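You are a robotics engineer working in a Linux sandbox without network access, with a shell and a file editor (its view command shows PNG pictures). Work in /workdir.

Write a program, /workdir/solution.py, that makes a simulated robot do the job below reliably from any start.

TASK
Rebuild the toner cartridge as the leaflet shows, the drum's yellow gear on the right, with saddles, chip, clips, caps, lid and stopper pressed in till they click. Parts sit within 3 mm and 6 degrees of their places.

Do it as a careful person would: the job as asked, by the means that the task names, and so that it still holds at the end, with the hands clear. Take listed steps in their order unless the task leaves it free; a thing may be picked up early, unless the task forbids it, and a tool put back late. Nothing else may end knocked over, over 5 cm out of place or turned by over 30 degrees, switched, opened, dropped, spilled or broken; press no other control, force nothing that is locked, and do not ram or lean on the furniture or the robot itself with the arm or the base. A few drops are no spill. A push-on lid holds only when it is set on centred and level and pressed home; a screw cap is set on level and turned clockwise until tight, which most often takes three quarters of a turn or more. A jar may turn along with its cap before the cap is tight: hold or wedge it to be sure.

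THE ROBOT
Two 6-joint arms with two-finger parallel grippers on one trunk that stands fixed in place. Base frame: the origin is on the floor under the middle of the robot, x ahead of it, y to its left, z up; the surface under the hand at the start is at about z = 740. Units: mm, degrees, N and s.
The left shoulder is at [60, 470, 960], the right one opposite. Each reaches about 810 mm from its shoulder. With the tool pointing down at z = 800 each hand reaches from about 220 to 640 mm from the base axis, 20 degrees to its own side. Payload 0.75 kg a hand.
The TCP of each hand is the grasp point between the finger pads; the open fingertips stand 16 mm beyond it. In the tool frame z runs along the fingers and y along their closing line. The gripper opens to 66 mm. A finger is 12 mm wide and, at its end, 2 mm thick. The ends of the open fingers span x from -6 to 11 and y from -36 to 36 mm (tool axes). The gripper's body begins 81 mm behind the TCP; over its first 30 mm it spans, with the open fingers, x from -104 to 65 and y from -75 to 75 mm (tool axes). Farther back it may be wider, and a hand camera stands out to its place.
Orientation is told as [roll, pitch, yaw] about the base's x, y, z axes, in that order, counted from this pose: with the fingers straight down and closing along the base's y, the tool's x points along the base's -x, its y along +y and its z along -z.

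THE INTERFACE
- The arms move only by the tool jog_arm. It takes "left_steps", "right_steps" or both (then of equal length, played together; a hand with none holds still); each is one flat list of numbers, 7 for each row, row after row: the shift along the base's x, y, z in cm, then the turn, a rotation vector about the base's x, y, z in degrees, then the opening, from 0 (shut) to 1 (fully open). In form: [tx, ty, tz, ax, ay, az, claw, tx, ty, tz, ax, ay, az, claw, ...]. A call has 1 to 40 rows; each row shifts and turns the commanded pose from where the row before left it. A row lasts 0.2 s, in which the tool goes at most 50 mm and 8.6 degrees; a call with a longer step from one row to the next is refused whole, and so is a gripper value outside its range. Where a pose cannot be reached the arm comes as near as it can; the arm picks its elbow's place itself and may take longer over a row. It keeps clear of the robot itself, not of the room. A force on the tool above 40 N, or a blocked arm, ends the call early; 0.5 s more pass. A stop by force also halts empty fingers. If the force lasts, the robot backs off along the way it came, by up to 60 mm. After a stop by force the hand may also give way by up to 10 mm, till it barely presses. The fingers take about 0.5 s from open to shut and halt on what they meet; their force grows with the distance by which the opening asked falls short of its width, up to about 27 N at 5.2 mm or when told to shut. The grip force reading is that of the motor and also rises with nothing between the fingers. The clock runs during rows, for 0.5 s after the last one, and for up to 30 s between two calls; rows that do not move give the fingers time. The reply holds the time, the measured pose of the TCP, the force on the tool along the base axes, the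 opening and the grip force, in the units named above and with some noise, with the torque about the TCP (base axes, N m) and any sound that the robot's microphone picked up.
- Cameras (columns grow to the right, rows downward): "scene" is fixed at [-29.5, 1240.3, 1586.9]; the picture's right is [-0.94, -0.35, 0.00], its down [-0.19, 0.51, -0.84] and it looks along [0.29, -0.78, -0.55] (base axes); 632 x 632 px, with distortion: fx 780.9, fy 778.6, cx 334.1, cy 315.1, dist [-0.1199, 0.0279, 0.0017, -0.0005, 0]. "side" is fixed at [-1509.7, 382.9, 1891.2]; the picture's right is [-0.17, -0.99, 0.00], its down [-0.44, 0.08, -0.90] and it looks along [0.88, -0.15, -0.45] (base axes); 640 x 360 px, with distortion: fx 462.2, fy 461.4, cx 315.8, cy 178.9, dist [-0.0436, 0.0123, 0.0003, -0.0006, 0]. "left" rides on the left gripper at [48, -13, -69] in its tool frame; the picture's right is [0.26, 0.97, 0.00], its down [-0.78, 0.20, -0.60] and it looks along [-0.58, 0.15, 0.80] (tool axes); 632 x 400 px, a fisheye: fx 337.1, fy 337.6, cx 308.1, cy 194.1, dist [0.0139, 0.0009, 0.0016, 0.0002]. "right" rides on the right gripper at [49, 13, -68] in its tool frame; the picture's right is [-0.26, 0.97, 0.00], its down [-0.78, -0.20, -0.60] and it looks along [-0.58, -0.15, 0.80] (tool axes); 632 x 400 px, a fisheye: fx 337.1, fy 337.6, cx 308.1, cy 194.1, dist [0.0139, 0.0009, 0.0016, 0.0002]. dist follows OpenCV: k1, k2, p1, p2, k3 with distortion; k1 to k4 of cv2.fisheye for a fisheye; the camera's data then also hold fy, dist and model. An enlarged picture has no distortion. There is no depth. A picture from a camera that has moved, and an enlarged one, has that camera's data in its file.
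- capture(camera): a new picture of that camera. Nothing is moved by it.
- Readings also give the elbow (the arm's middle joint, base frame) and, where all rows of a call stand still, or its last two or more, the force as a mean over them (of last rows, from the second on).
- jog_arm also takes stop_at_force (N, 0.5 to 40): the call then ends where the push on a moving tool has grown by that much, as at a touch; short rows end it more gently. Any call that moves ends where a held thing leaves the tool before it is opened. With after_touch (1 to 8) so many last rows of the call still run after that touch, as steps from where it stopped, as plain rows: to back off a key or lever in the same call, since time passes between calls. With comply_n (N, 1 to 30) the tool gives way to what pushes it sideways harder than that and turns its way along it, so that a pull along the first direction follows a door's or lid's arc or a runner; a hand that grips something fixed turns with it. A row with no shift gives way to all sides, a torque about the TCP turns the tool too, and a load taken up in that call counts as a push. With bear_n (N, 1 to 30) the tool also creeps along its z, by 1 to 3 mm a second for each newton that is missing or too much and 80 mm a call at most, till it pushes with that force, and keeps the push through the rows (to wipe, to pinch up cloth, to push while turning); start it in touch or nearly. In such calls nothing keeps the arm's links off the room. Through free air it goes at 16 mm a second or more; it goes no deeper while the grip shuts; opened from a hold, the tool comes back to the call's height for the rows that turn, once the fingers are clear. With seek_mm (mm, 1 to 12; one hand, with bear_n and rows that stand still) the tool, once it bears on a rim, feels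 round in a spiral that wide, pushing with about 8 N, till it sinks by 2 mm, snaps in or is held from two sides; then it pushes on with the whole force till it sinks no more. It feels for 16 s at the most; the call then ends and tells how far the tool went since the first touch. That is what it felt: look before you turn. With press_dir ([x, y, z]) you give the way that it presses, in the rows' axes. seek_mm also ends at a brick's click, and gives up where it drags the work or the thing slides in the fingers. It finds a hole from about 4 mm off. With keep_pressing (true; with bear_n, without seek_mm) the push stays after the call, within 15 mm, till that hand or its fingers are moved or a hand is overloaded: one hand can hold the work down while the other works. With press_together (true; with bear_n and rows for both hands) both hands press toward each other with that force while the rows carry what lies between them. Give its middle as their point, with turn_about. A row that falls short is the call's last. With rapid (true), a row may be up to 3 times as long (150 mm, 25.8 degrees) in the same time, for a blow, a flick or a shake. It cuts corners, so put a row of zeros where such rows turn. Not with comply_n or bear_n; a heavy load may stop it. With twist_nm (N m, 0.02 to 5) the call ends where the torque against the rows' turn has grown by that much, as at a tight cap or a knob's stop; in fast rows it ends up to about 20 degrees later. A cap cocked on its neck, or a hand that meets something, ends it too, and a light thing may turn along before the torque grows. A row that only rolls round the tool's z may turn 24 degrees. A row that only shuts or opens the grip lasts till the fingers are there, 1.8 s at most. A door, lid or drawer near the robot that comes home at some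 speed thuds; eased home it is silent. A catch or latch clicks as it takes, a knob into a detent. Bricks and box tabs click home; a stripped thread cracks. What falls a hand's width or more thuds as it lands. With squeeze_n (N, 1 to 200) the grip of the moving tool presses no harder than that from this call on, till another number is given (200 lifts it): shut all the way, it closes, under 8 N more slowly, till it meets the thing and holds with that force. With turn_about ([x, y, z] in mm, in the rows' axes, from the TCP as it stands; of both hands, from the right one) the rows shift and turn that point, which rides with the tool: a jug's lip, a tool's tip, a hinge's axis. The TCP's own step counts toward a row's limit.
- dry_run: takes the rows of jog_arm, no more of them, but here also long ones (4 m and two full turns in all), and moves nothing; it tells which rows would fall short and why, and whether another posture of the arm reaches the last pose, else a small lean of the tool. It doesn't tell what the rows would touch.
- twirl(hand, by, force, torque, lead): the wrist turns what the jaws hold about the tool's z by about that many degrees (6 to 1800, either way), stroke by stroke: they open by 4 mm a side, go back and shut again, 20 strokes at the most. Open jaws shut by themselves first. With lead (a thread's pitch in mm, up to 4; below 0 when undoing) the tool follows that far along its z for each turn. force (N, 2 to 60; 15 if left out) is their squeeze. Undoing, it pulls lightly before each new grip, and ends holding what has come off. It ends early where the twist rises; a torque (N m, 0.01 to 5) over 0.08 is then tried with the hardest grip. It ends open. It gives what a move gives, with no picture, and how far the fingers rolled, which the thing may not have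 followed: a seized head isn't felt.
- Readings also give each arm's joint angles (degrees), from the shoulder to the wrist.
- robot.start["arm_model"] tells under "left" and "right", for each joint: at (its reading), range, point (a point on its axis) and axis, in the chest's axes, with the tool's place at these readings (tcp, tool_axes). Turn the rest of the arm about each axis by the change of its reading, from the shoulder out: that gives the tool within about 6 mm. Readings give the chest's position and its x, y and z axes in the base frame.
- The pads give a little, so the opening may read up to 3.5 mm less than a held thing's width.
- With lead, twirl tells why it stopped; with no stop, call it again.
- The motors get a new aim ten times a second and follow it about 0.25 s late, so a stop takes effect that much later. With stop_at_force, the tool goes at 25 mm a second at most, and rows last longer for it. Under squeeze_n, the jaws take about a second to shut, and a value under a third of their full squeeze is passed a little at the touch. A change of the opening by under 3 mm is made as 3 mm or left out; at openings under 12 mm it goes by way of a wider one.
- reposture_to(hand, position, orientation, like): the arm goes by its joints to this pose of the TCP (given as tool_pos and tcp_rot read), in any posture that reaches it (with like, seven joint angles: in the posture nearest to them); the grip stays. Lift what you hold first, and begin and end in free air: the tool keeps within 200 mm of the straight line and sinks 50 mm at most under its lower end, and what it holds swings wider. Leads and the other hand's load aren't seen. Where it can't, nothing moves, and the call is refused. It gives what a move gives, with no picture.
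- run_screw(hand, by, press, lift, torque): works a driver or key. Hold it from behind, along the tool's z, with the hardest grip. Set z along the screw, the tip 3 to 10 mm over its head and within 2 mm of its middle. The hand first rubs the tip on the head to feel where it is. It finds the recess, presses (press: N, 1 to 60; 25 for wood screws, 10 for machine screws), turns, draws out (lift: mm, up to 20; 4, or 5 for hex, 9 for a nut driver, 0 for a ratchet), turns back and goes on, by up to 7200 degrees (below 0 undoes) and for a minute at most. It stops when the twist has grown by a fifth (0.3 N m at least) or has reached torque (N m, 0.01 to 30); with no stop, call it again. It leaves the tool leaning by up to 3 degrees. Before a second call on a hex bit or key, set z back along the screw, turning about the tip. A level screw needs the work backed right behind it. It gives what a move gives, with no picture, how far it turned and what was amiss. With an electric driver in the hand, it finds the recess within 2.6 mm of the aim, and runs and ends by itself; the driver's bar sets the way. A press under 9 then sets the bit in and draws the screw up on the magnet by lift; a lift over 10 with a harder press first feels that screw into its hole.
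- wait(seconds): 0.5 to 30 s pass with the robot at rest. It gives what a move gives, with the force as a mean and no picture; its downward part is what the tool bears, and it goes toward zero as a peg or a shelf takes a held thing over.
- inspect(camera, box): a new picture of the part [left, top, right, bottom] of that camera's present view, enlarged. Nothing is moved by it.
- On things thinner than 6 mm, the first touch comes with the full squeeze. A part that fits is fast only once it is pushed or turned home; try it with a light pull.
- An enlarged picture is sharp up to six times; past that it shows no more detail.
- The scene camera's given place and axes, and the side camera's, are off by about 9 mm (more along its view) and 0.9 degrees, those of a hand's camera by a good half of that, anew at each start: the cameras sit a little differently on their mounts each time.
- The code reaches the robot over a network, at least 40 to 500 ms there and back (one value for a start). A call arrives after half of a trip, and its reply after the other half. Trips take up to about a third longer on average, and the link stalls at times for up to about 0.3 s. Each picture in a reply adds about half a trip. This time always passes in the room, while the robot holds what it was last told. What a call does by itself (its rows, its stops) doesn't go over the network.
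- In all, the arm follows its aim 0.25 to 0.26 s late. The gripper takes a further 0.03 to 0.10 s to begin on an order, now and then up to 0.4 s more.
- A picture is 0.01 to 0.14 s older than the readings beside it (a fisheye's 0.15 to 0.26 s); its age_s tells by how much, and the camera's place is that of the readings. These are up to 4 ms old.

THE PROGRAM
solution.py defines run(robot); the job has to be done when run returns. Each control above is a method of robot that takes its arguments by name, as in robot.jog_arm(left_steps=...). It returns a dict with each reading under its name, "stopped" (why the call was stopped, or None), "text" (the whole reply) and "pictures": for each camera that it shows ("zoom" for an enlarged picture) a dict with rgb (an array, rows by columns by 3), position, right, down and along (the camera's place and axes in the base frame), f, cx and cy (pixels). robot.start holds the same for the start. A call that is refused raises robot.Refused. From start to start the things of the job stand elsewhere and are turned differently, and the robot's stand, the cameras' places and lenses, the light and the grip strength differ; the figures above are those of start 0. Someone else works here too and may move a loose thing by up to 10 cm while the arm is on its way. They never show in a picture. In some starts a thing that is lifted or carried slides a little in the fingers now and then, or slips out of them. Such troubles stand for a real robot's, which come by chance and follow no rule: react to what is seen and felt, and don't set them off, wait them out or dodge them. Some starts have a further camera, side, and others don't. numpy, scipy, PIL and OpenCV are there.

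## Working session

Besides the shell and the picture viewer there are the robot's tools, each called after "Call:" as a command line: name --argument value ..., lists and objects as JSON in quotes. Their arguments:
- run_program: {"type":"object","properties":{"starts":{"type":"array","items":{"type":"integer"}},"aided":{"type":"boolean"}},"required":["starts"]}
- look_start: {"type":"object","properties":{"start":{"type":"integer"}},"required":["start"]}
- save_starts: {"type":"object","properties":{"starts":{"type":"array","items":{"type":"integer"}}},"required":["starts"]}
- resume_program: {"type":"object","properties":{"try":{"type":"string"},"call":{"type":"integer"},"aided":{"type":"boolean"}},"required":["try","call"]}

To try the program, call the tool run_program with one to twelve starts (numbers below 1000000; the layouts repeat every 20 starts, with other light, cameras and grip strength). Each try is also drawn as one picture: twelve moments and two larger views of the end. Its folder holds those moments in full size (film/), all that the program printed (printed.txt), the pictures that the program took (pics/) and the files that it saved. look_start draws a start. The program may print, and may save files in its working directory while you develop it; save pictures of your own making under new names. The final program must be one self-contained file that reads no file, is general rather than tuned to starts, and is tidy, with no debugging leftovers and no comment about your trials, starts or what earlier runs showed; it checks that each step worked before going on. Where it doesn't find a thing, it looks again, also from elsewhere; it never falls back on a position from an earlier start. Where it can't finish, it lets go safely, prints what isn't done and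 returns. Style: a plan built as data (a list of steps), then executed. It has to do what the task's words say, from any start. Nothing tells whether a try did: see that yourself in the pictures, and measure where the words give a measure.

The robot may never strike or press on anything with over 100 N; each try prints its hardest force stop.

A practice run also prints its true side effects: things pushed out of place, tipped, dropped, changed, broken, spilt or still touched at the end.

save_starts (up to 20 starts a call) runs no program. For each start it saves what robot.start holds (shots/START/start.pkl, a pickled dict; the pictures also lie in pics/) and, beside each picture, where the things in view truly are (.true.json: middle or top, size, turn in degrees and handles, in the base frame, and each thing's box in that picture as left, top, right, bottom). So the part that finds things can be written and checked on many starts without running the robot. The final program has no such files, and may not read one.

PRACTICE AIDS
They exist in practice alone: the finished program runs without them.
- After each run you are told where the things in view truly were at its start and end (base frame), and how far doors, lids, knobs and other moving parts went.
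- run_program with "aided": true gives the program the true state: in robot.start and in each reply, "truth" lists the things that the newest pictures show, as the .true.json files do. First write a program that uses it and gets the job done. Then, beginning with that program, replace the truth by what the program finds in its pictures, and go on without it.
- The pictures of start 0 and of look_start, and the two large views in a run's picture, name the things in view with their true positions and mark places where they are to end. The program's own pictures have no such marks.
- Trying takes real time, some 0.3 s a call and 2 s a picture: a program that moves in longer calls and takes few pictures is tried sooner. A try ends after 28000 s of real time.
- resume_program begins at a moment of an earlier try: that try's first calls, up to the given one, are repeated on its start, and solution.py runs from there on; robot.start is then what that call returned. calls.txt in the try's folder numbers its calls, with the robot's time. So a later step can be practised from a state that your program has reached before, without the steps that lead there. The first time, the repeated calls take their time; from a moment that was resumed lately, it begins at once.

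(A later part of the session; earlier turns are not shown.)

View /workdir/dev/m.png

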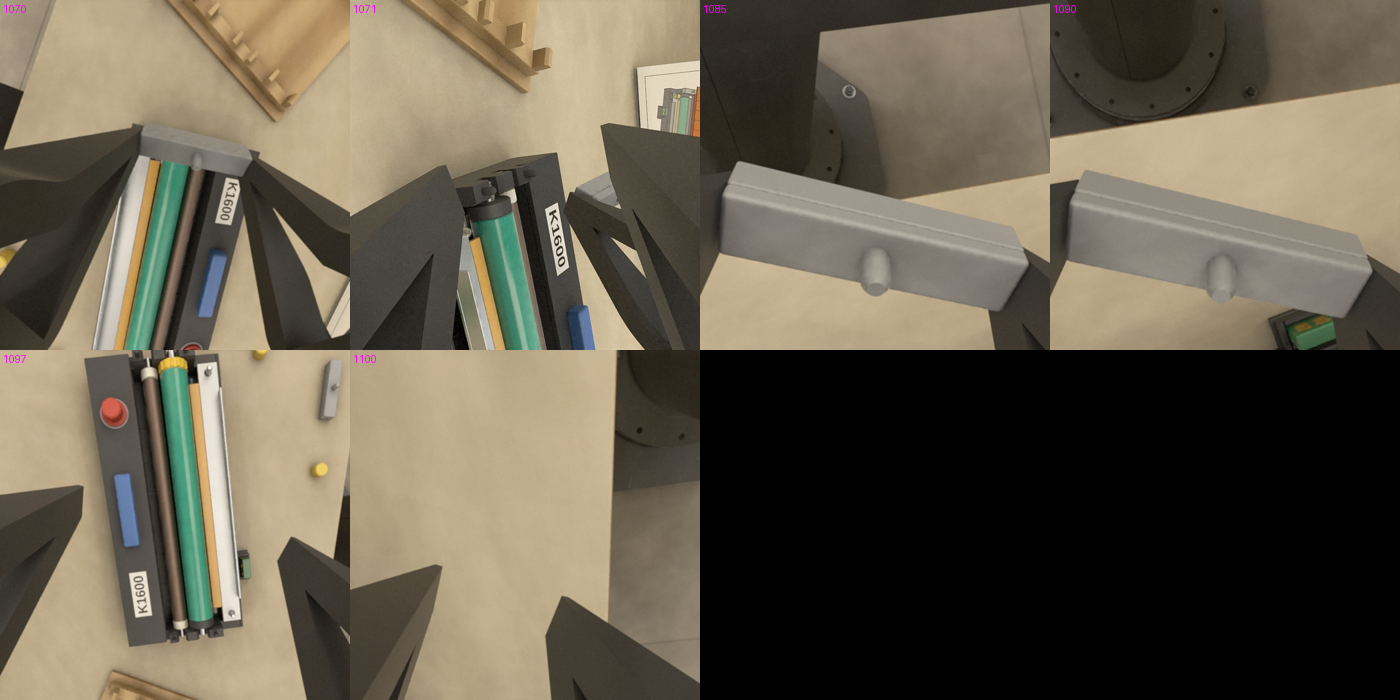

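```bash
cd /workdir; wc -l dev/src/*; cat dev/src/10_geometry* dev/src/20_solid*
```

```text
   60 dev/src/10_geometry.py
  142 dev/src/20_solid.py
  154 dev/src/30_parts.py
  189 dev/src/40_arm.py
  312 dev/src/50_vision.py
  131 dev/src/60_rig.py
  305 dev/src/70_senses.py
  168 dev/src/75_planner.py
  317 dev/src/80_hands.py
   59 dev/src/90_plan.py
 1837 total
import re
from collections import namedtuple
from functools import cache, cached_property, partial
from itertools import product

import cv2
import numpy as np
from scipy.linalg import block_diag
from scipy.optimize import least_squares
from scipy.spatial.transform import Rotation

TABLE = 740.0
X, Y, Z = np.eye(3)


class Trouble(Exception):
    """A step did not work out; it may be tried again."""


# ---------------------------------------------------------------- poses (4 x 4, mm and degrees)

def unit(v):
    return v / np.maximum(np.linalg.norm(v, axis=-1, keepdims=True), 1e-12)


def shift(*v):
    T = np.eye(4)
    T[:3, 3] = np.ravel(v)
    return T


def turn(vector):
    T = np.eye(4)
    T[:3, :3] = cv2.Rodrigues(np.radians(np.asarray(vector, float)))[0]
    return T


def inv(T):
    return np.linalg.inv(T)


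def apply(T, points):
    return np.asarray(points, float) @ T[:3, :3].T + T[:3, 3]


def nudge(T, step):
    """T shifted by step[:3] and turned about its own origin by step[3:], along the outer axes."""
    moved = turn(step[3:]) @ T
    moved[:3, 3] = T[:3, 3] + step[:3]
    return moved


def step_between(A, B):
    """The step that nudges A onto B."""
    return np.r_[B[:3, 3] - A[:3, 3], Rotation.from_matrix(B[:3, :3] @ A[:3, :3].T).as_rotvec(degrees=True)]


def heading(v):
    return np.degrees(np.arctan2(v[1], v[0]))

# ---------------------------------------------------------------- solids made of convex pieces

# A piece spans two rings of corners. Of a round one only the outline shows; a shiny one shows no true edges.
Piece = namedtuple('Piece', 'a b paint round shiny', defaults=(None, False, False))


def prism(axis, low, high, outline, paint=None):
    outline = np.array(outline, float)
    return Piece(np.insert(outline, axis, low, 1), np.insert(outline, axis, high, 1), paint)


def rectangle(x0, x1, y0, y1, z):
    return np.array([(x0, y0, z), (x1, y0, z), (x1, y1, z), (x0, y1, z)], float)


def box(x0, x1, y0, y1, z0, z1, paint=None):
    return Piece(rectangle(x0, x1, y0, y1, z0), rectangle(x0, x1, y0, y1, z1), paint)


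def rod(axis, low, high, radius, paint=None, at=(0, 0), taper=0.0, shiny=False):
    count = 12 if radius < 5 else 24
    angles = np.arange(count) * 2 * np.pi / count
    ring = np.c_[np.cos(angles), np.sin(angles)]
    return Piece(np.insert(at + ring * radius, axis, low, 1), np.insert(at + ring * (radius - taper), axis, high, 1),
                 paint, True, shiny)


def mirrored(pieces, axis=0):
    flip = 1 - 2 * np.eye(3)[axis]
    return pieces + [p._replace(a=p.a * flip, b=p.b * flip) for p in pieces]


def spaced(length, pitch):
    count = max(1, round(length / pitch))
    return (np.arange(count) + 0.5) / count


def faces_of(piece):
    """The corner lists of a piece's sides, then of its two ends."""
    a, b = piece.a, piece.b
    return [np.array([a[i - 1], a[i], b[i], b[i - 1]]) for i in range(len(a))] + [a, b]


class Solid:
    """A union of pieces, with sample points on its edges (rim) and on its faces (skin)."""

    def __init__(self, pieces, pitch):
        self.pieces = pieces
        self.corners = np.concatenate([np.r_[p.a, p.b] for p in pieces])
        self.low, self.high = self.corners.min(0), self.corners.max(0)
        self.middle, self.radius = (self.low + self.high) / 2, np.linalg.norm(self.high - self.low) / 2
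        planes = [[self.plane(face, p) for face in faces_of(p)] for p in pieces]
        self.first = np.cumsum([0] + [len(group) for group in planes[:-1]])
        self.planes = np.concatenate(planes).astype('f4')
        self.sample_edges(planes, pitch)
        self.sample_faces(planes, 2.5 * pitch)
        self.probes = np.r_[self.corners, self.rim[::2], self.skin]

    @staticmethod
    def plane(face, piece):
        normal = unit(np.cross(face, np.roll(face, -1, 0)).sum(0))
        normal *= np.sign((face.mean(0) - np.r_[piece.a, piece.b].mean(0)) @ normal)
        return np.r_[normal, normal @ face.mean(0)]

    def sample_edges(self, planes, pitch):
        rows = []
        for p, group in zip(self.pieces, planes):
            n = len(p.a)
            for i in range(n):
                for u, v, other, soft in ((p.a[i - 1], p.a[i], n, False), (p.b[i - 1], p.b[i], n + 1, False),
                                          (p.a[i], p.b[i], (i + 1) % n, p.round)):
                    length = np.linalg.norm(v - u)
                    if length > 0.3 and not p.shiny:
                        same = np.r_[(v - u) / length, group[i][:3], group[other][:3], soft]
                        rows += [np.r_[u + (v - u) * s, same] for s in spaced(length, pitch * np.clip(length / 40, 1, 2))]
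        rows = np.array(rows)
        at, along, one, two, soft = *np.split(rows[:, :12], 4, 1), rows[:, 12] > 0
        filled = sum((self.depth(at + 0.08 * (np.cos(t) * one + np.sin(t) * np.cross(along, one))) < 0).astype(int)
                     for t in (np.arange(24) + 0.5) * np.pi / 12)
        keep = np.where(soft, self.depth(at + 0.1 * unit(one + two)) > 0, (filled != 12) & (filled < 23))
        self.rim, self.along, self.sides, self.soft = at[keep], along[keep], (one[keep], two[keep]), soft[keep]

    def sample_faces(self, planes, pitch):
        rows, paints = [], []
        for p, group in zip(self.pieces, planes):
            for face, plane in zip(faces_of(p), group):
                if len(face) == 4:
                    u, v = face[1] - face[0], face[2] - face[3]
                    points = [(face[0] + u * s) * (1 - t) + (face[3] + v * s) * t
                              for s in spaced(np.linalg.norm(u), pitch)
                              for t in spaced(np.linalg.norm(face[3] - face[0]), pitch)]
                else:
                    centre = face.mean(0)
                    points = [centre + (corner - centre) * s for corner in face[::2]
                              for s in spaced(np.linalg.norm(corner - centre), pitch)]
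                rows += [np.r_[point, plane[:3]] for point in points]
                paints += [p.paint] * len(points)
        rows = np.array(rows)
        keep = self.depth(rows[:, :3] + 0.05 * rows[:, 3:]) > 0
        self.skin, self.normals, self.paints = rows[keep, :3], rows[keep, 3:], np.array(paints)[keep]

    def depth(self, points):
        """Roughly how far outside the points are; negative inside."""
        return np.maximum.reduceat(points.astype('f4') @ self.planes[:, :3].T - self.planes[:, 3], self.first, 1).min(1)

    def hides(self, eye, points, grow=-0.04):
        room = (self.planes[:, 3] + grow - self.planes[:, :3] @ eye).astype('f4')
        rate = (points - eye).astype('f4') @ self.planes[:, :3].T
        ahead = rate > -1e-6
        cross = room / np.where(np.abs(rate) < 1e-6, 1e-6, rate)
        enter = np.maximum.reduceat(np.where(ahead, 0, cross), self.first, 1)
        leave = np.minimum.reduceat(np.where(ahead, cross, 1), self.first, 1)
        return (enter < np.minimum(leave, 1)).any(1)

    def outline(self, eye, most):
        """Points of the edges that show from the eye, and the edges' directions there."""
        one, two = (((eye - self.rim) * side).sum(1) > 0 for side in self.sides)
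        shown = thinned(np.flatnonzero(np.where(self.soft, one != two, one | two)), 2 * most)
        shown = shown[~self.hides(eye, self.rim[shown])]
        return self.rim[shown], self.along[shown]


def thinned(items, most):
    return items[np.linspace(0, len(items) - 1, min(len(items), most)).astype(int)]


# A solid at a pose, and how many millimetres others must keep away from it.
Body = namedtuple('Body', 'solid pose margin', defaults=(0.0,))


def touches(movers, obstacles, margin=0.0):
    for mover in movers:
        centre = apply(mover.pose, mover.solid.middle)
        for solid, pose, own_margin in obstacles:
            near, back = margin + mover.margin + own_margin, inv(pose)
            spot = apply(back, centre)
            if np.linalg.norm(spot - np.clip(spot, solid.low, solid.high)) < mover.solid.radius + near:
                points = apply(back @ mover.pose, mover.solid.probes)
                points = points[((points > solid.low - near) & (points < solid.high + near)).all(1)]
                if len(points) and solid.depth(points).min() < near:
                    return True
    return False
```

```bash
cd /workdir; cat dev/src/30_parts* dev/src/40_arm*
```

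```text
# ---------------------------------------------------------------- the things of the job
# Each is drawn as it sits in the cartridge: x to the right, y from the front to the back, z up.

def shell_pieces():
    def tower(x0, x1, y0, y1, front, back, knee, top):
        return prism(0, x0, x1, [(y0, 4), (y1, 4), (y1, knee), (y1 - back, top), (y0 + front, top), (y0, knee)])

    def pocket(x, y, half_x, half_y, wall, top):
        def section(middle, half, k):
            return [(middle + k * (half + out), z) for out, z in ((0, 4), (wall, 4), (wall, top), (1, top), (0, top - 1.6))]
        return ([prism(1, y - half_y - wall, y + half_y + wall, section(x, half_x, k)) for k in (-1, 1)]
                + [prism(0, x - half_x, x + half_x, section(y, half_y, k)) for k in (-1, 1)])

    end = [box(122, 132, -58.1, -37, 4, 21.8), tower(122, 132, -37, -21.3, 0, 2, 37, 40),
           box(122, 132, -21.3, -12.5, 4, 28), tower(122, 132, -12.5, 0.75, 2, 2, 37, 40),
           box(122, 132, 0.75, 7.55, 4, 24), tower(122, 132, 7.55, 16.7, 2, 0, 37, 40),
           box(122, 132, 16.7, 20.1, 4, 30), box(129, 132, 20.1, 58.3, 4, 32),
           tower(117.4, 129, 22.1, 35.85, 0, 2.5, 20, 24), box(117.4, 129, 35.85, 42.6, 4, 13),
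           tower(117.4, 129, 42.6, 55.25, 2.5, 0, 20, 24), box(105.85, 118.2, -54.7, -42.3, 4, 29.8),
           rod(2, 29.8, 41, 2.1, at=(112, -48.5), shiny=True), *pocket(108, -27.95, 6.25, 7.25, 2.6, 9)]
    end += [rod(2, 40, 47, 2.3, at=(127.5, y), taper=0.9) for y in (-28.9, 12.2)]
    end += [box(x - 0.5, x + 0.5, -58.1, 20.1, 4, 5) for x in (16.1, 48.3, 80.5)]
    rest = [box(-132, 132, -60.8, 58.3, 0.4, 4), box(-132, 132, -60.8, -58.1, 4, 21.8), box(-129, 129, 20.1, 22.1, 4, 32),
            box(-129, 129, 55.25, 58.3, 4, 32), box(-85.9, -53.8, -77.1, -60.8, 0.4, 4),
            *pocket(-69.85, -69.05, 10.3, 4.3, 3, 12)]
    return [p._replace(paint='black') for p in mirrored(end) + rest]


def saddle_pieces(paint):
    prong = prism(0, -6, 6, [(3.4, 9.5), (7, 9.5), (7, 15), (4.85, 15), (3.4, 12.9)], paint)
    return [box(-6, 6, -7, 7, 0, 9.5, paint), *mirrored([prong], 1)]


SHAPES = {
    'shell': shell_pieces(),
    'rack': [box(-85, 85, -104, 104, 0, 4, 'wood'), *mirrored([box(63, 77, -100, 100, 4, 20)._replace(shiny=True)])],
    'white saddle': saddle_pieces('white'),
    'blue saddle': saddle_pieces('blue'),
    'chip': [box(-10, 10, -3.9, 3.9, 0, 22, 'green'), *mirrored([box(1.5, 7.6, -4.05, -3.9, 11, 19.1)])],
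    'charge roller': [rod(0, -100.7, 100.7, 6, 'black'), rod(0, -114, 114, 3, shiny=True)],
    'developer roller': [rod(0, -113, 113, 7, 'brown'), *mirrored([rod(0, 113, 121.2, 6.7, 'white')]),
                         rod(0, -131, 131, 3, shiny=True)],
    'drum': [rod(0, -113, 113, 12, 'teal'), rod(0, 113, 121.2, 11.6, 'yellow'), rod(0, -121.2, -113, 12, 'black'),
             rod(0, -131, 131, 4, shiny=True)],
    'auger': [rod(0, -112.5, 112.5, 4.6, 'white'), *mirrored([rod(0, 112.5, 115.5, 6.3, 'white')]),
              rod(0, -127, 127, 2.9, 'white')],
    'lid': [box(-128.6, 128.6, -16.2, 16.2, 0, 5, 'black'), box(-132, 132, -19, 19, 5, 9, 'black'),
            box(-32, 32, -7, 7, 9, 21, 'blue'), box(-102, -58, -8, 8, 9, 9.1, 'white'),
            rod(2, 9, 9.1, 12.5, at=(85, 0)), rod(2, 9.1, 9.2, 7.3, at=(85, 0))],
    'wiper': [box(-120, 120, -9, 9, 0, 2, 'steel'), box(-94.7, 94.7, -9, -7.4, 2, 12), box(-104, 104, 9, 17.8, 0, 1.9, 'amber'),
              *mirrored([rod(2, 2, 2.1, 3.2, at=(112, 0))])],
    'stopper': [rod(2, 0, 6, 7, 'red'), rod(2, 6, 8.5, 11, 'red'), rod(2, 8.5, 20, 8, 'red'), rod(2, 20, 21, 8, 'red', taper=1)],
    'cap': [box(-6, 6, -26, 26, 0, 7.8, 'grey'), box(-5.7, 5.7, -25.7, 25.7, 7.8, 11.6, 'grey'),
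            rod(2, 11.6, 18.5, 2.4, 'grey'), rod(2, 18.5, 20, 2.4, 'grey', taper=0.9),
            *mirrored([rod(2, -0.1, 0, 2.9, at=(0, 20.6))], 1)],
    'clip': [rod(2, 0, 9, 6.55, 'yellow'), rod(2, 9, 12, 6.45, 'yellow'), rod(2, 12, 13, 6.45, 'yellow', taper=1),
             rod(2, -0.1, 0, 2.8)],
    'cover': [box(-134, 134, -24, 24, 7, 9.5, 'orange'), *mirrored([box(-116, 116, 22, 24, 0, 7, 'orange')], 1),
              *mirrored([rod(2, 9.5, 9.6, 3.2, at=(127.5, 0))])],
}
RACK = 16.0


def upright(up):
    """The turn that brings a direction to the vertical."""
    up = unit(np.array(up, float))
    axis = np.cross(up, Z) if abs(up[2]) < 1 else X
    return turn(unit(axis) * np.degrees(np.arccos(up[2])))


def about(axis, step, through=(0, 0, 0)):
    return np.array([shift(through) @ turn(axis * a) @ shift(-np.array(through)) for a in np.arange(0, 360, step)])


class Kind:
    """What is known of a kind of thing.

    ups: the directions that may point up where it lies, the likeliest first
    same: the turns that leave it as it was
    grips: where the fingers may meet it: (middle, closing direction, width)
    """

    def __init__(self, name, ups, same, grips, rolls=False):
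        self.name, self.same, self.grips, self.rolls = name, same, grips, rolls
        self.long = max(np.ptp(np.r_[p.a, p.b], axis=0).max() for p in SHAPES[name]) > 100
        self.solid = Solid(SHAPES[name], 1.5 if self.long else 0.6)
        self.rests = [self.lying(upright(up)) for up in ups]
        self.rests += [shift(Z * RACK) @ self.rests[0]] if rolls else []

    def turnings(self, rest, step):
        """The rest turned about the vertical in such steps, without those that look alike."""
        alike = np.sum(self.same[:, :3, :3] @ rest[2, :3] @ rest[2, :3] > 0.999)
        return about(Z, step)[:max(1, round(360 / step / alike))] @ rest

    def alike(self, a, b):
        """Whether two poses are turned the same way, as far as it matters."""
        return np.trace((inv(a) @ b @ self.same)[:, :3, :3], axis1=1, axis2=2).max() > 2.8

    def lying(self, R):
        """The pose, so turned, on the table with its middle over the origin."""
        middle = apply(R, self.solid.middle)
        return shift(-middle[0], -middle[1], TABLE - round(apply(R, self.solid.corners)[:, 2].min() * 2 - 0.4) / 2) @ R


def along(reach, y, z, width):
    return [((x, y, z), Y, width) for x in (0, -reach / 3, reach / 3, -2 * reach / 3, 2 * reach / 3, -reach, reach)]


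def roller(name, width, reach, ends_alike=True):
    same = np.concatenate([about(X, 10) @ end for end in (TWICE if ends_alike else ONCE)])
    return Kind(name, [Z], same, along(reach, 0, 0, width), rolls=True)


ONCE, TWICE, ROUND = about(Z, 360), about(Z, 180), about(Z, 15)
KINDS = {kind.name: kind for kind in [
    Kind('shell', [Z], ONCE, along(60, -59.4, 15, 2.7) + along(60, 56.8, 25, 3) + [((x, -6, 33), X, 10) for x in (-127, 127)]),
    Kind('rack', [Z], TWICE, []),
    *[Kind(name, [X, Z, Y, -Z], TWICE, [((2, 0, 11.5), Y, 14), ((0, 0, 9), Y, 14), ((0, 0, 6), X, 12)])
      for name in ('white saddle', 'blue saddle')],
    Kind('chip', [-Y, Z, Y, X, -X, -Z], ONCE,
         [((0, y, z), X, 20) for z in (16, 6) for y in (-1, 1)] + [((0, 0, 11), X, 20), ((0, 0, 13), Y, 8)]),
    roller('charge roller', 12, 51), roller('developer roller', 14, 51), roller('drum', 24, 51, False), roller('auger', 14, 90),
    Kind('lid', [Z], ONCE, along(21, 0, 17.5, 14) + along(90, 0, 7.5, 38)),
    Kind('wiper', [Z], ONCE, along(75, -8.2, 9.5, 1.6)),
    Kind('stopper', [Z, (1, 0, -0.25), -Z], ROUND, [((0, 0, 16), Y, 16)]),
    Kind('cap', [X, Z, Y, (0.8, 0, -0.6)], TWICE, [((0, 0, 7), Y, 52), ((0, 0, 7), X, 12)]),
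    Kind('clip', [Z, X, -Z], ROUND, [((0, 0, 7), Y, 13)]),
    Kind('cover', [Z], TWICE, along(96, 0, 8, 48)),
]}


class Part:
    """A thing of the job: where it belongs in the shell's frame, and where it was last seen.

    entry: how high above its seat it first meets what guides it there
    push: the most force in N with which it is pressed till it clicks; none for a part that is only laid in
    drop: how high above its seat it is let go, since the fingers have no room lower down
    """

    def __init__(self, kind, seat=(0, 0, 0), entry=0.0, push=0, drop=0.0):
        self.kind, self.seat, self.entry, self.push, self.drop = KINDS[kind], shift(seat), entry, push, drop
        self.name, self.solid = kind, self.kind.solid
        self.ends = np.array([self.solid.middle + X * k * self.solid.high[0] * self.kind.long for k in (-1, 1)])
        self.pose = None
        self.sure = self.fitted = False
        self.failed = []

    @property
    def middle(self):
        return apply(self.pose, self.solid.middle)

    @property
    def body(self):
        return Body(self.solid, self.pose)

# ---------------------------------------------------------------- the arms

UPPER_ARM, FOREARM, HAND = np.hypot(300, 60), 300.0, 199.75
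CRANK = np.degrees(np.arctan2(60, 300))
LOWEST = np.array([-120, -95, 30, -150, 15, -165])
HIGHEST = np.array([120, 66, 170, 150, 118, 165])
SAG = np.array([0, -1.5, -0.3, 0, -0.15, 0])
STICTION = np.array([0.22, 0.68, 0.28, 0.08, 0.05, 0.2])
STIFFNESS = np.array([43, 265, 227, 78, 37, 10.4])
FULL_GAP = 66.0
STILL = [np.zeros(6)]

FINGER = Solid([Piece(rectangle(-1.8, 7.8, 0, 1.6, 16),
                      np.array([(-16.5, 3.5, -28), (23, 3.5, -28), (17.5, 19, -28), (-11.5, 19, -28)])),
                Piece(rectangle(-16.5, 23, 3.5, 19, -28), rectangle(-24, 24, 4, 22, -45)),
                box(-18, 24, 2, 20, -68, -45)], 1.5)
PALM = Solid([box(-18, 24, -74, 74, -98, -68), box(42, 65, -25, 25, -95, -70), box(-28, 28, -28, 28, -200, -98),
              prism(1, -22, 22, [(-98.5, -95.7), (-60.5, -113.5), (-20, -110), (-20, -134), (-70, -134), (-108, -116.5)])], 4)
UPPER_LINK = Solid([box(-45, 45, -45, 45, 60, UPPER_ARM + 35)], 10)
FORE_LINK = Solid([box(-30, FOREARM + 30, -35, 35, -30, 30)], 10)


class FingerEdges:
    """The edges of both fingers that show in the hand's own camera."""
    CORNERS = np.array([(15.7, 16.1, -20.2), (7.9, 1.58, 16.2), (7.8, 0.18, 15.95), (-1.65, -0.08, 15.2), (-13.5, 3.1, -19.8)])
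    middle, radius = np.array([3, 0, 8.0]), 10.0

    def __init__(self, gap):
        rows = np.array([np.r_[a + (b - a) * s + Y * gap / 2, unit(b - a)] for a, b in zip(self.CORNERS, self.CORNERS[1:])
                         for s in spaced(np.linalg.norm(b - a), 0.5)])
        self.rows = np.r_[rows, rows * [1, -1, 1, 1, -1, 1]]

    def outline(self, eye, most):
        return np.split(thinned(self.rows, most), 2, 1)


def fingers(tool, gap, margin=0.0):
    return [Body(FINGER, tool @ np.diag([1, k, 1, 1]) @ shift(Y * gap / 2), margin) for k in (1, -1)]


class Arm:
    """One arm. Joint angles are true ones (readings plus offset) unless they are named otherwise."""

    def __init__(self, robot, hand, sounds):
        self.robot, self.hand, self.sounds = robot, hand, sounds
        self.side = 1.0 if hand == 'right' else -1.0
        self.shoulder = np.array([60, -470 * self.side, 960.0])
        self.mount = self.seen_mount = shift(47.8, 12.67 * self.side, -69.45) @ turn(Z * (90 + 14.9 * self.side)) @ turn(X * -36.67)
        self.offset = np.zeros(6)
        self.opening = FULL_GAP
        self.lens = robot.start['pictures'][hand]
        self.twin = self.held = self.grasp = None
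        self.note(robot.start)
        self.aim = self.angles

    def note(self, reply):
        tool = np.eye(4)
        tool[:3, :3] = Rotation.from_euler('xyz', reply[self.hand + '_tcp_rot'], degrees=True).as_matrix() * [-1, 1, -1]
        tool[:3, 3] = reply[self.hand + '_tool_pos']
        self.reading = self.solve(tool)
        self.gap = reply[self.hand + '_finger_gap']
        self.reply = reply

    @property
    def angles(self):
        return self.reading + self.offset

    @property
    def tool(self):
        return self.forward(self.angles)

    def frames(self, q):
        """The poses of the upper arm at the shoulder, the forearm at the elbow, the wrist and the tool."""
        upper = shift(self.shoulder) @ turn(Z * self.side * q[0]) @ turn(Y * (q[1] + CRANK))
        fore = upper @ shift(0, 0, UPPER_ARM) @ turn(Y * (q[2] - CRANK - 90))
        wrist = fore @ shift(FOREARM, 0, 0) @ turn(X * self.side * q[3]) @ turn(Y * q[4]) @ turn(X * self.side * q[5])
        return upper, fore, wrist, wrist @ shift(HAND, 0, 0) @ turn(Y * 90)

    def forward(self, q):
        return self.frames(q)[3]

    def bodies(self, q, gap):
        upper, fore, _, tool = self.frames(q)
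        return fingers(tool, gap) + [Body(PALM, tool, 4), Body(FORE_LINK, fore, 10), Body(UPPER_LINK, upper, 10)]

    def solve(self, T):
        """Joint angles for one tool pose or a stack of them; the elbow is straight where it is too far."""
        x, z = T[..., :3, 0], T[..., :3, 2]
        w = T[..., :3, 3] - HAND * z - self.shoulder
        d = np.minimum(np.linalg.norm(w, axis=-1), UPPER_ARM + FOREARM - 1e-6)
        swing = np.arctan2(w[..., 1], w[..., 0])
        inner = np.arccos(np.clip((UPPER_ARM ** 2 + d * d - FOREARM ** 2) / (2 * UPPER_ARM * d), -1, 1))
        lift = np.arctan2(np.hypot(w[..., 0], w[..., 1]), w[..., 2]) - inner
        bend = np.arccos(np.clip((d * d - UPPER_ARM ** 2 - FOREARM ** 2) / (2 * UPPER_ARM * FOREARM), -1, 1))
        fore = np.stack([np.sin(lift + bend) * np.cos(swing), np.sin(lift + bend) * np.sin(swing),
                         np.cos(lift + bend)], -1)
        across = np.stack([-np.sin(swing), np.cos(swing), 0 * swing], -1)
        roll = np.arctan2((z * across).sum(-1), -(z * np.cross(fore, across)).sum(-1))
        pitch = np.arccos(np.clip((z * fore).sum(-1), -1, 1))
        spin = np.arctan2((fore * np.cross(z, x)).sum(-1), -(fore * x).sum(-1))
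        q = np.degrees(np.stack([swing, lift, bend, roll, pitch, spin], -1))
        return q * [self.side, 1, 1, self.side, 1, self.side] + [0, -CRANK, CRANK, 0, 0, 0]

    def strain(self, T):
        """How awkward tool poses are for this arm; infinite where they cannot be reached."""
        q = self.solve(T)
        room = np.minimum(q - LOWEST, HIGHEST - q)
        cost = (np.maximum(1 - room / [20, 10, 30, 40, 20, 20], 0) ** 2).sum(-1) + (q[..., 3] / 120) ** 2
        return np.where(room.min(-1) >= 0, cost, np.inf)

    def jacobian(self, point):
        """The step of a point that rides with the tool for a degree of each joint, as columns."""
        local = inv(self.tool) @ shift(point)
        return np.array([step_between(shift(point), self.forward(self.angles + 0.01 * e) @ local) for e in np.eye(6)]).T * 100

    def yielding(self, point, force):
        """How far each joint's command must lie beyond it for that point to push with that force."""
        return np.degrees(np.degrees(force @ self.jacobian(point)[:3] / 1000) / STIFFNESS)

    def line(self, start, goal, pace=12.0):
        """Joint angles along a straight line that starts and ends gently; pace in mm a row."""
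        step = step_between(start, goal)
        length = max(np.linalg.norm(step[:3]), np.linalg.norm(step[3:]) * 5)
        return [self.solve(nudge(start, step * s)) for s in eased(length / pace)]

    def sweep(self, start, goal, pace=30.0):
        """Joint angles that change evenly, starting and ending gently."""
        d = np.abs(goal - start)
        length = max(10 * np.hypot(d[0], d[1] + d[2] / 2) + 4 * (d[3] + d[4]), 5 * np.hypot(d[1:5].sum(), d[0] + d[5]))
        return [start + (goal - start) * s for s in eased(length / pace)]

    def follow(self, path, hold=False, trust=1.0):
        """Play joint angles. Each joint is led by as much as it sticks, and let go of at the end unless it is to hold.
        By what the joints then miss their goal, with so much trust, their commands were off."""
        at, way, aims = self.angles, np.zeros(6), []
        for q in path:
            moving = np.abs(q - at) > 0.03
            at, way = np.where(moving, q, at), np.where(moving, np.sign(q - at), way)
            aims.append(at + way * STICTION)
        self.command(aims + [aims[-1]] * 2 + ([] if hold else [aims[-1], at]))
        self.aim = self.aim + trust * (self.angles - at)

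    def advance(self, step):
        """Go on by a step the way that the joints already pull. Only rows that do not turn are followed finely."""
        change = self.solve(shift(step) @ self.tool) - self.angles
        count = max(1, round(np.linalg.norm(step) / 2))
        self.command([self.aim + change * k / count for k in range(1, count + 1)] + [self.aim + change] * 2, turning=False)

    def approach(self, goal, way, points, within):
        """Come up to a goal along a way, again and again till the points, given in the tool's frame, are on course."""
        start = shift(-way * 7) @ goal
        for attempt in range(12):
            self.follow(self.line(self.tool, start, 6) + self.line(start, goal, 3), hold=True, trust=0.6 if attempt else 1.0)
            miss = np.linalg.norm(np.cross(apply(self.tool, points) - apply(goal, points), way), axis=1).max()
            if miss < within * (1 + attempt / 10):
                break
        LOG('    approach', attempt + 1, miss)

    def relax(self):
        self.command([self.angles] * 2)

    def command(self, aims, turning=True):
        """Take the joints' commands through these angles."""
        poses = [self.forward(q - self.offset + SAG) for q in [self.aim, *aims]]
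        rows, self.aim = [], aims[-1]
        for a, b in zip(poses, poses[1:]):
            step = step_between(a, b) * np.repeat([1, turning], 3)
            count = int(max(np.linalg.norm(step[:3]) / 48, np.linalg.norm(step[3:]) / 8.3)) + 1
            rows += [step / count] * count
        self.play(rows)

    def play(self, rows):
        """Send rows (mm and degrees)."""
        claw = float(np.clip(self.opening / FULL_GAP, 0, 1))
        for k in range(0, len(rows), 40):
            flat = [float(v) for row in rows[k:k + 40] for v in (*row[:3] / 10, *row[3:], claw)]
            self.note(self.robot.jog_arm(**{self.hand + '_steps': flat}))
            self.twin.note(self.reply)
            self.sounds += re.findall(r'\b(?:snap|pop)\b', self.reply['text'])
            if self.reply['stopped']:
                self.aim = self.angles
                raise Trouble('the %s arm was stopped: %s' % (self.hand, self.reply['stopped']))


def eased(rows):
    count = int(rows * 1.5) + 2
    return (1 - np.cos(np.pi * np.arange(1, count + 1) / count)) / 2
```

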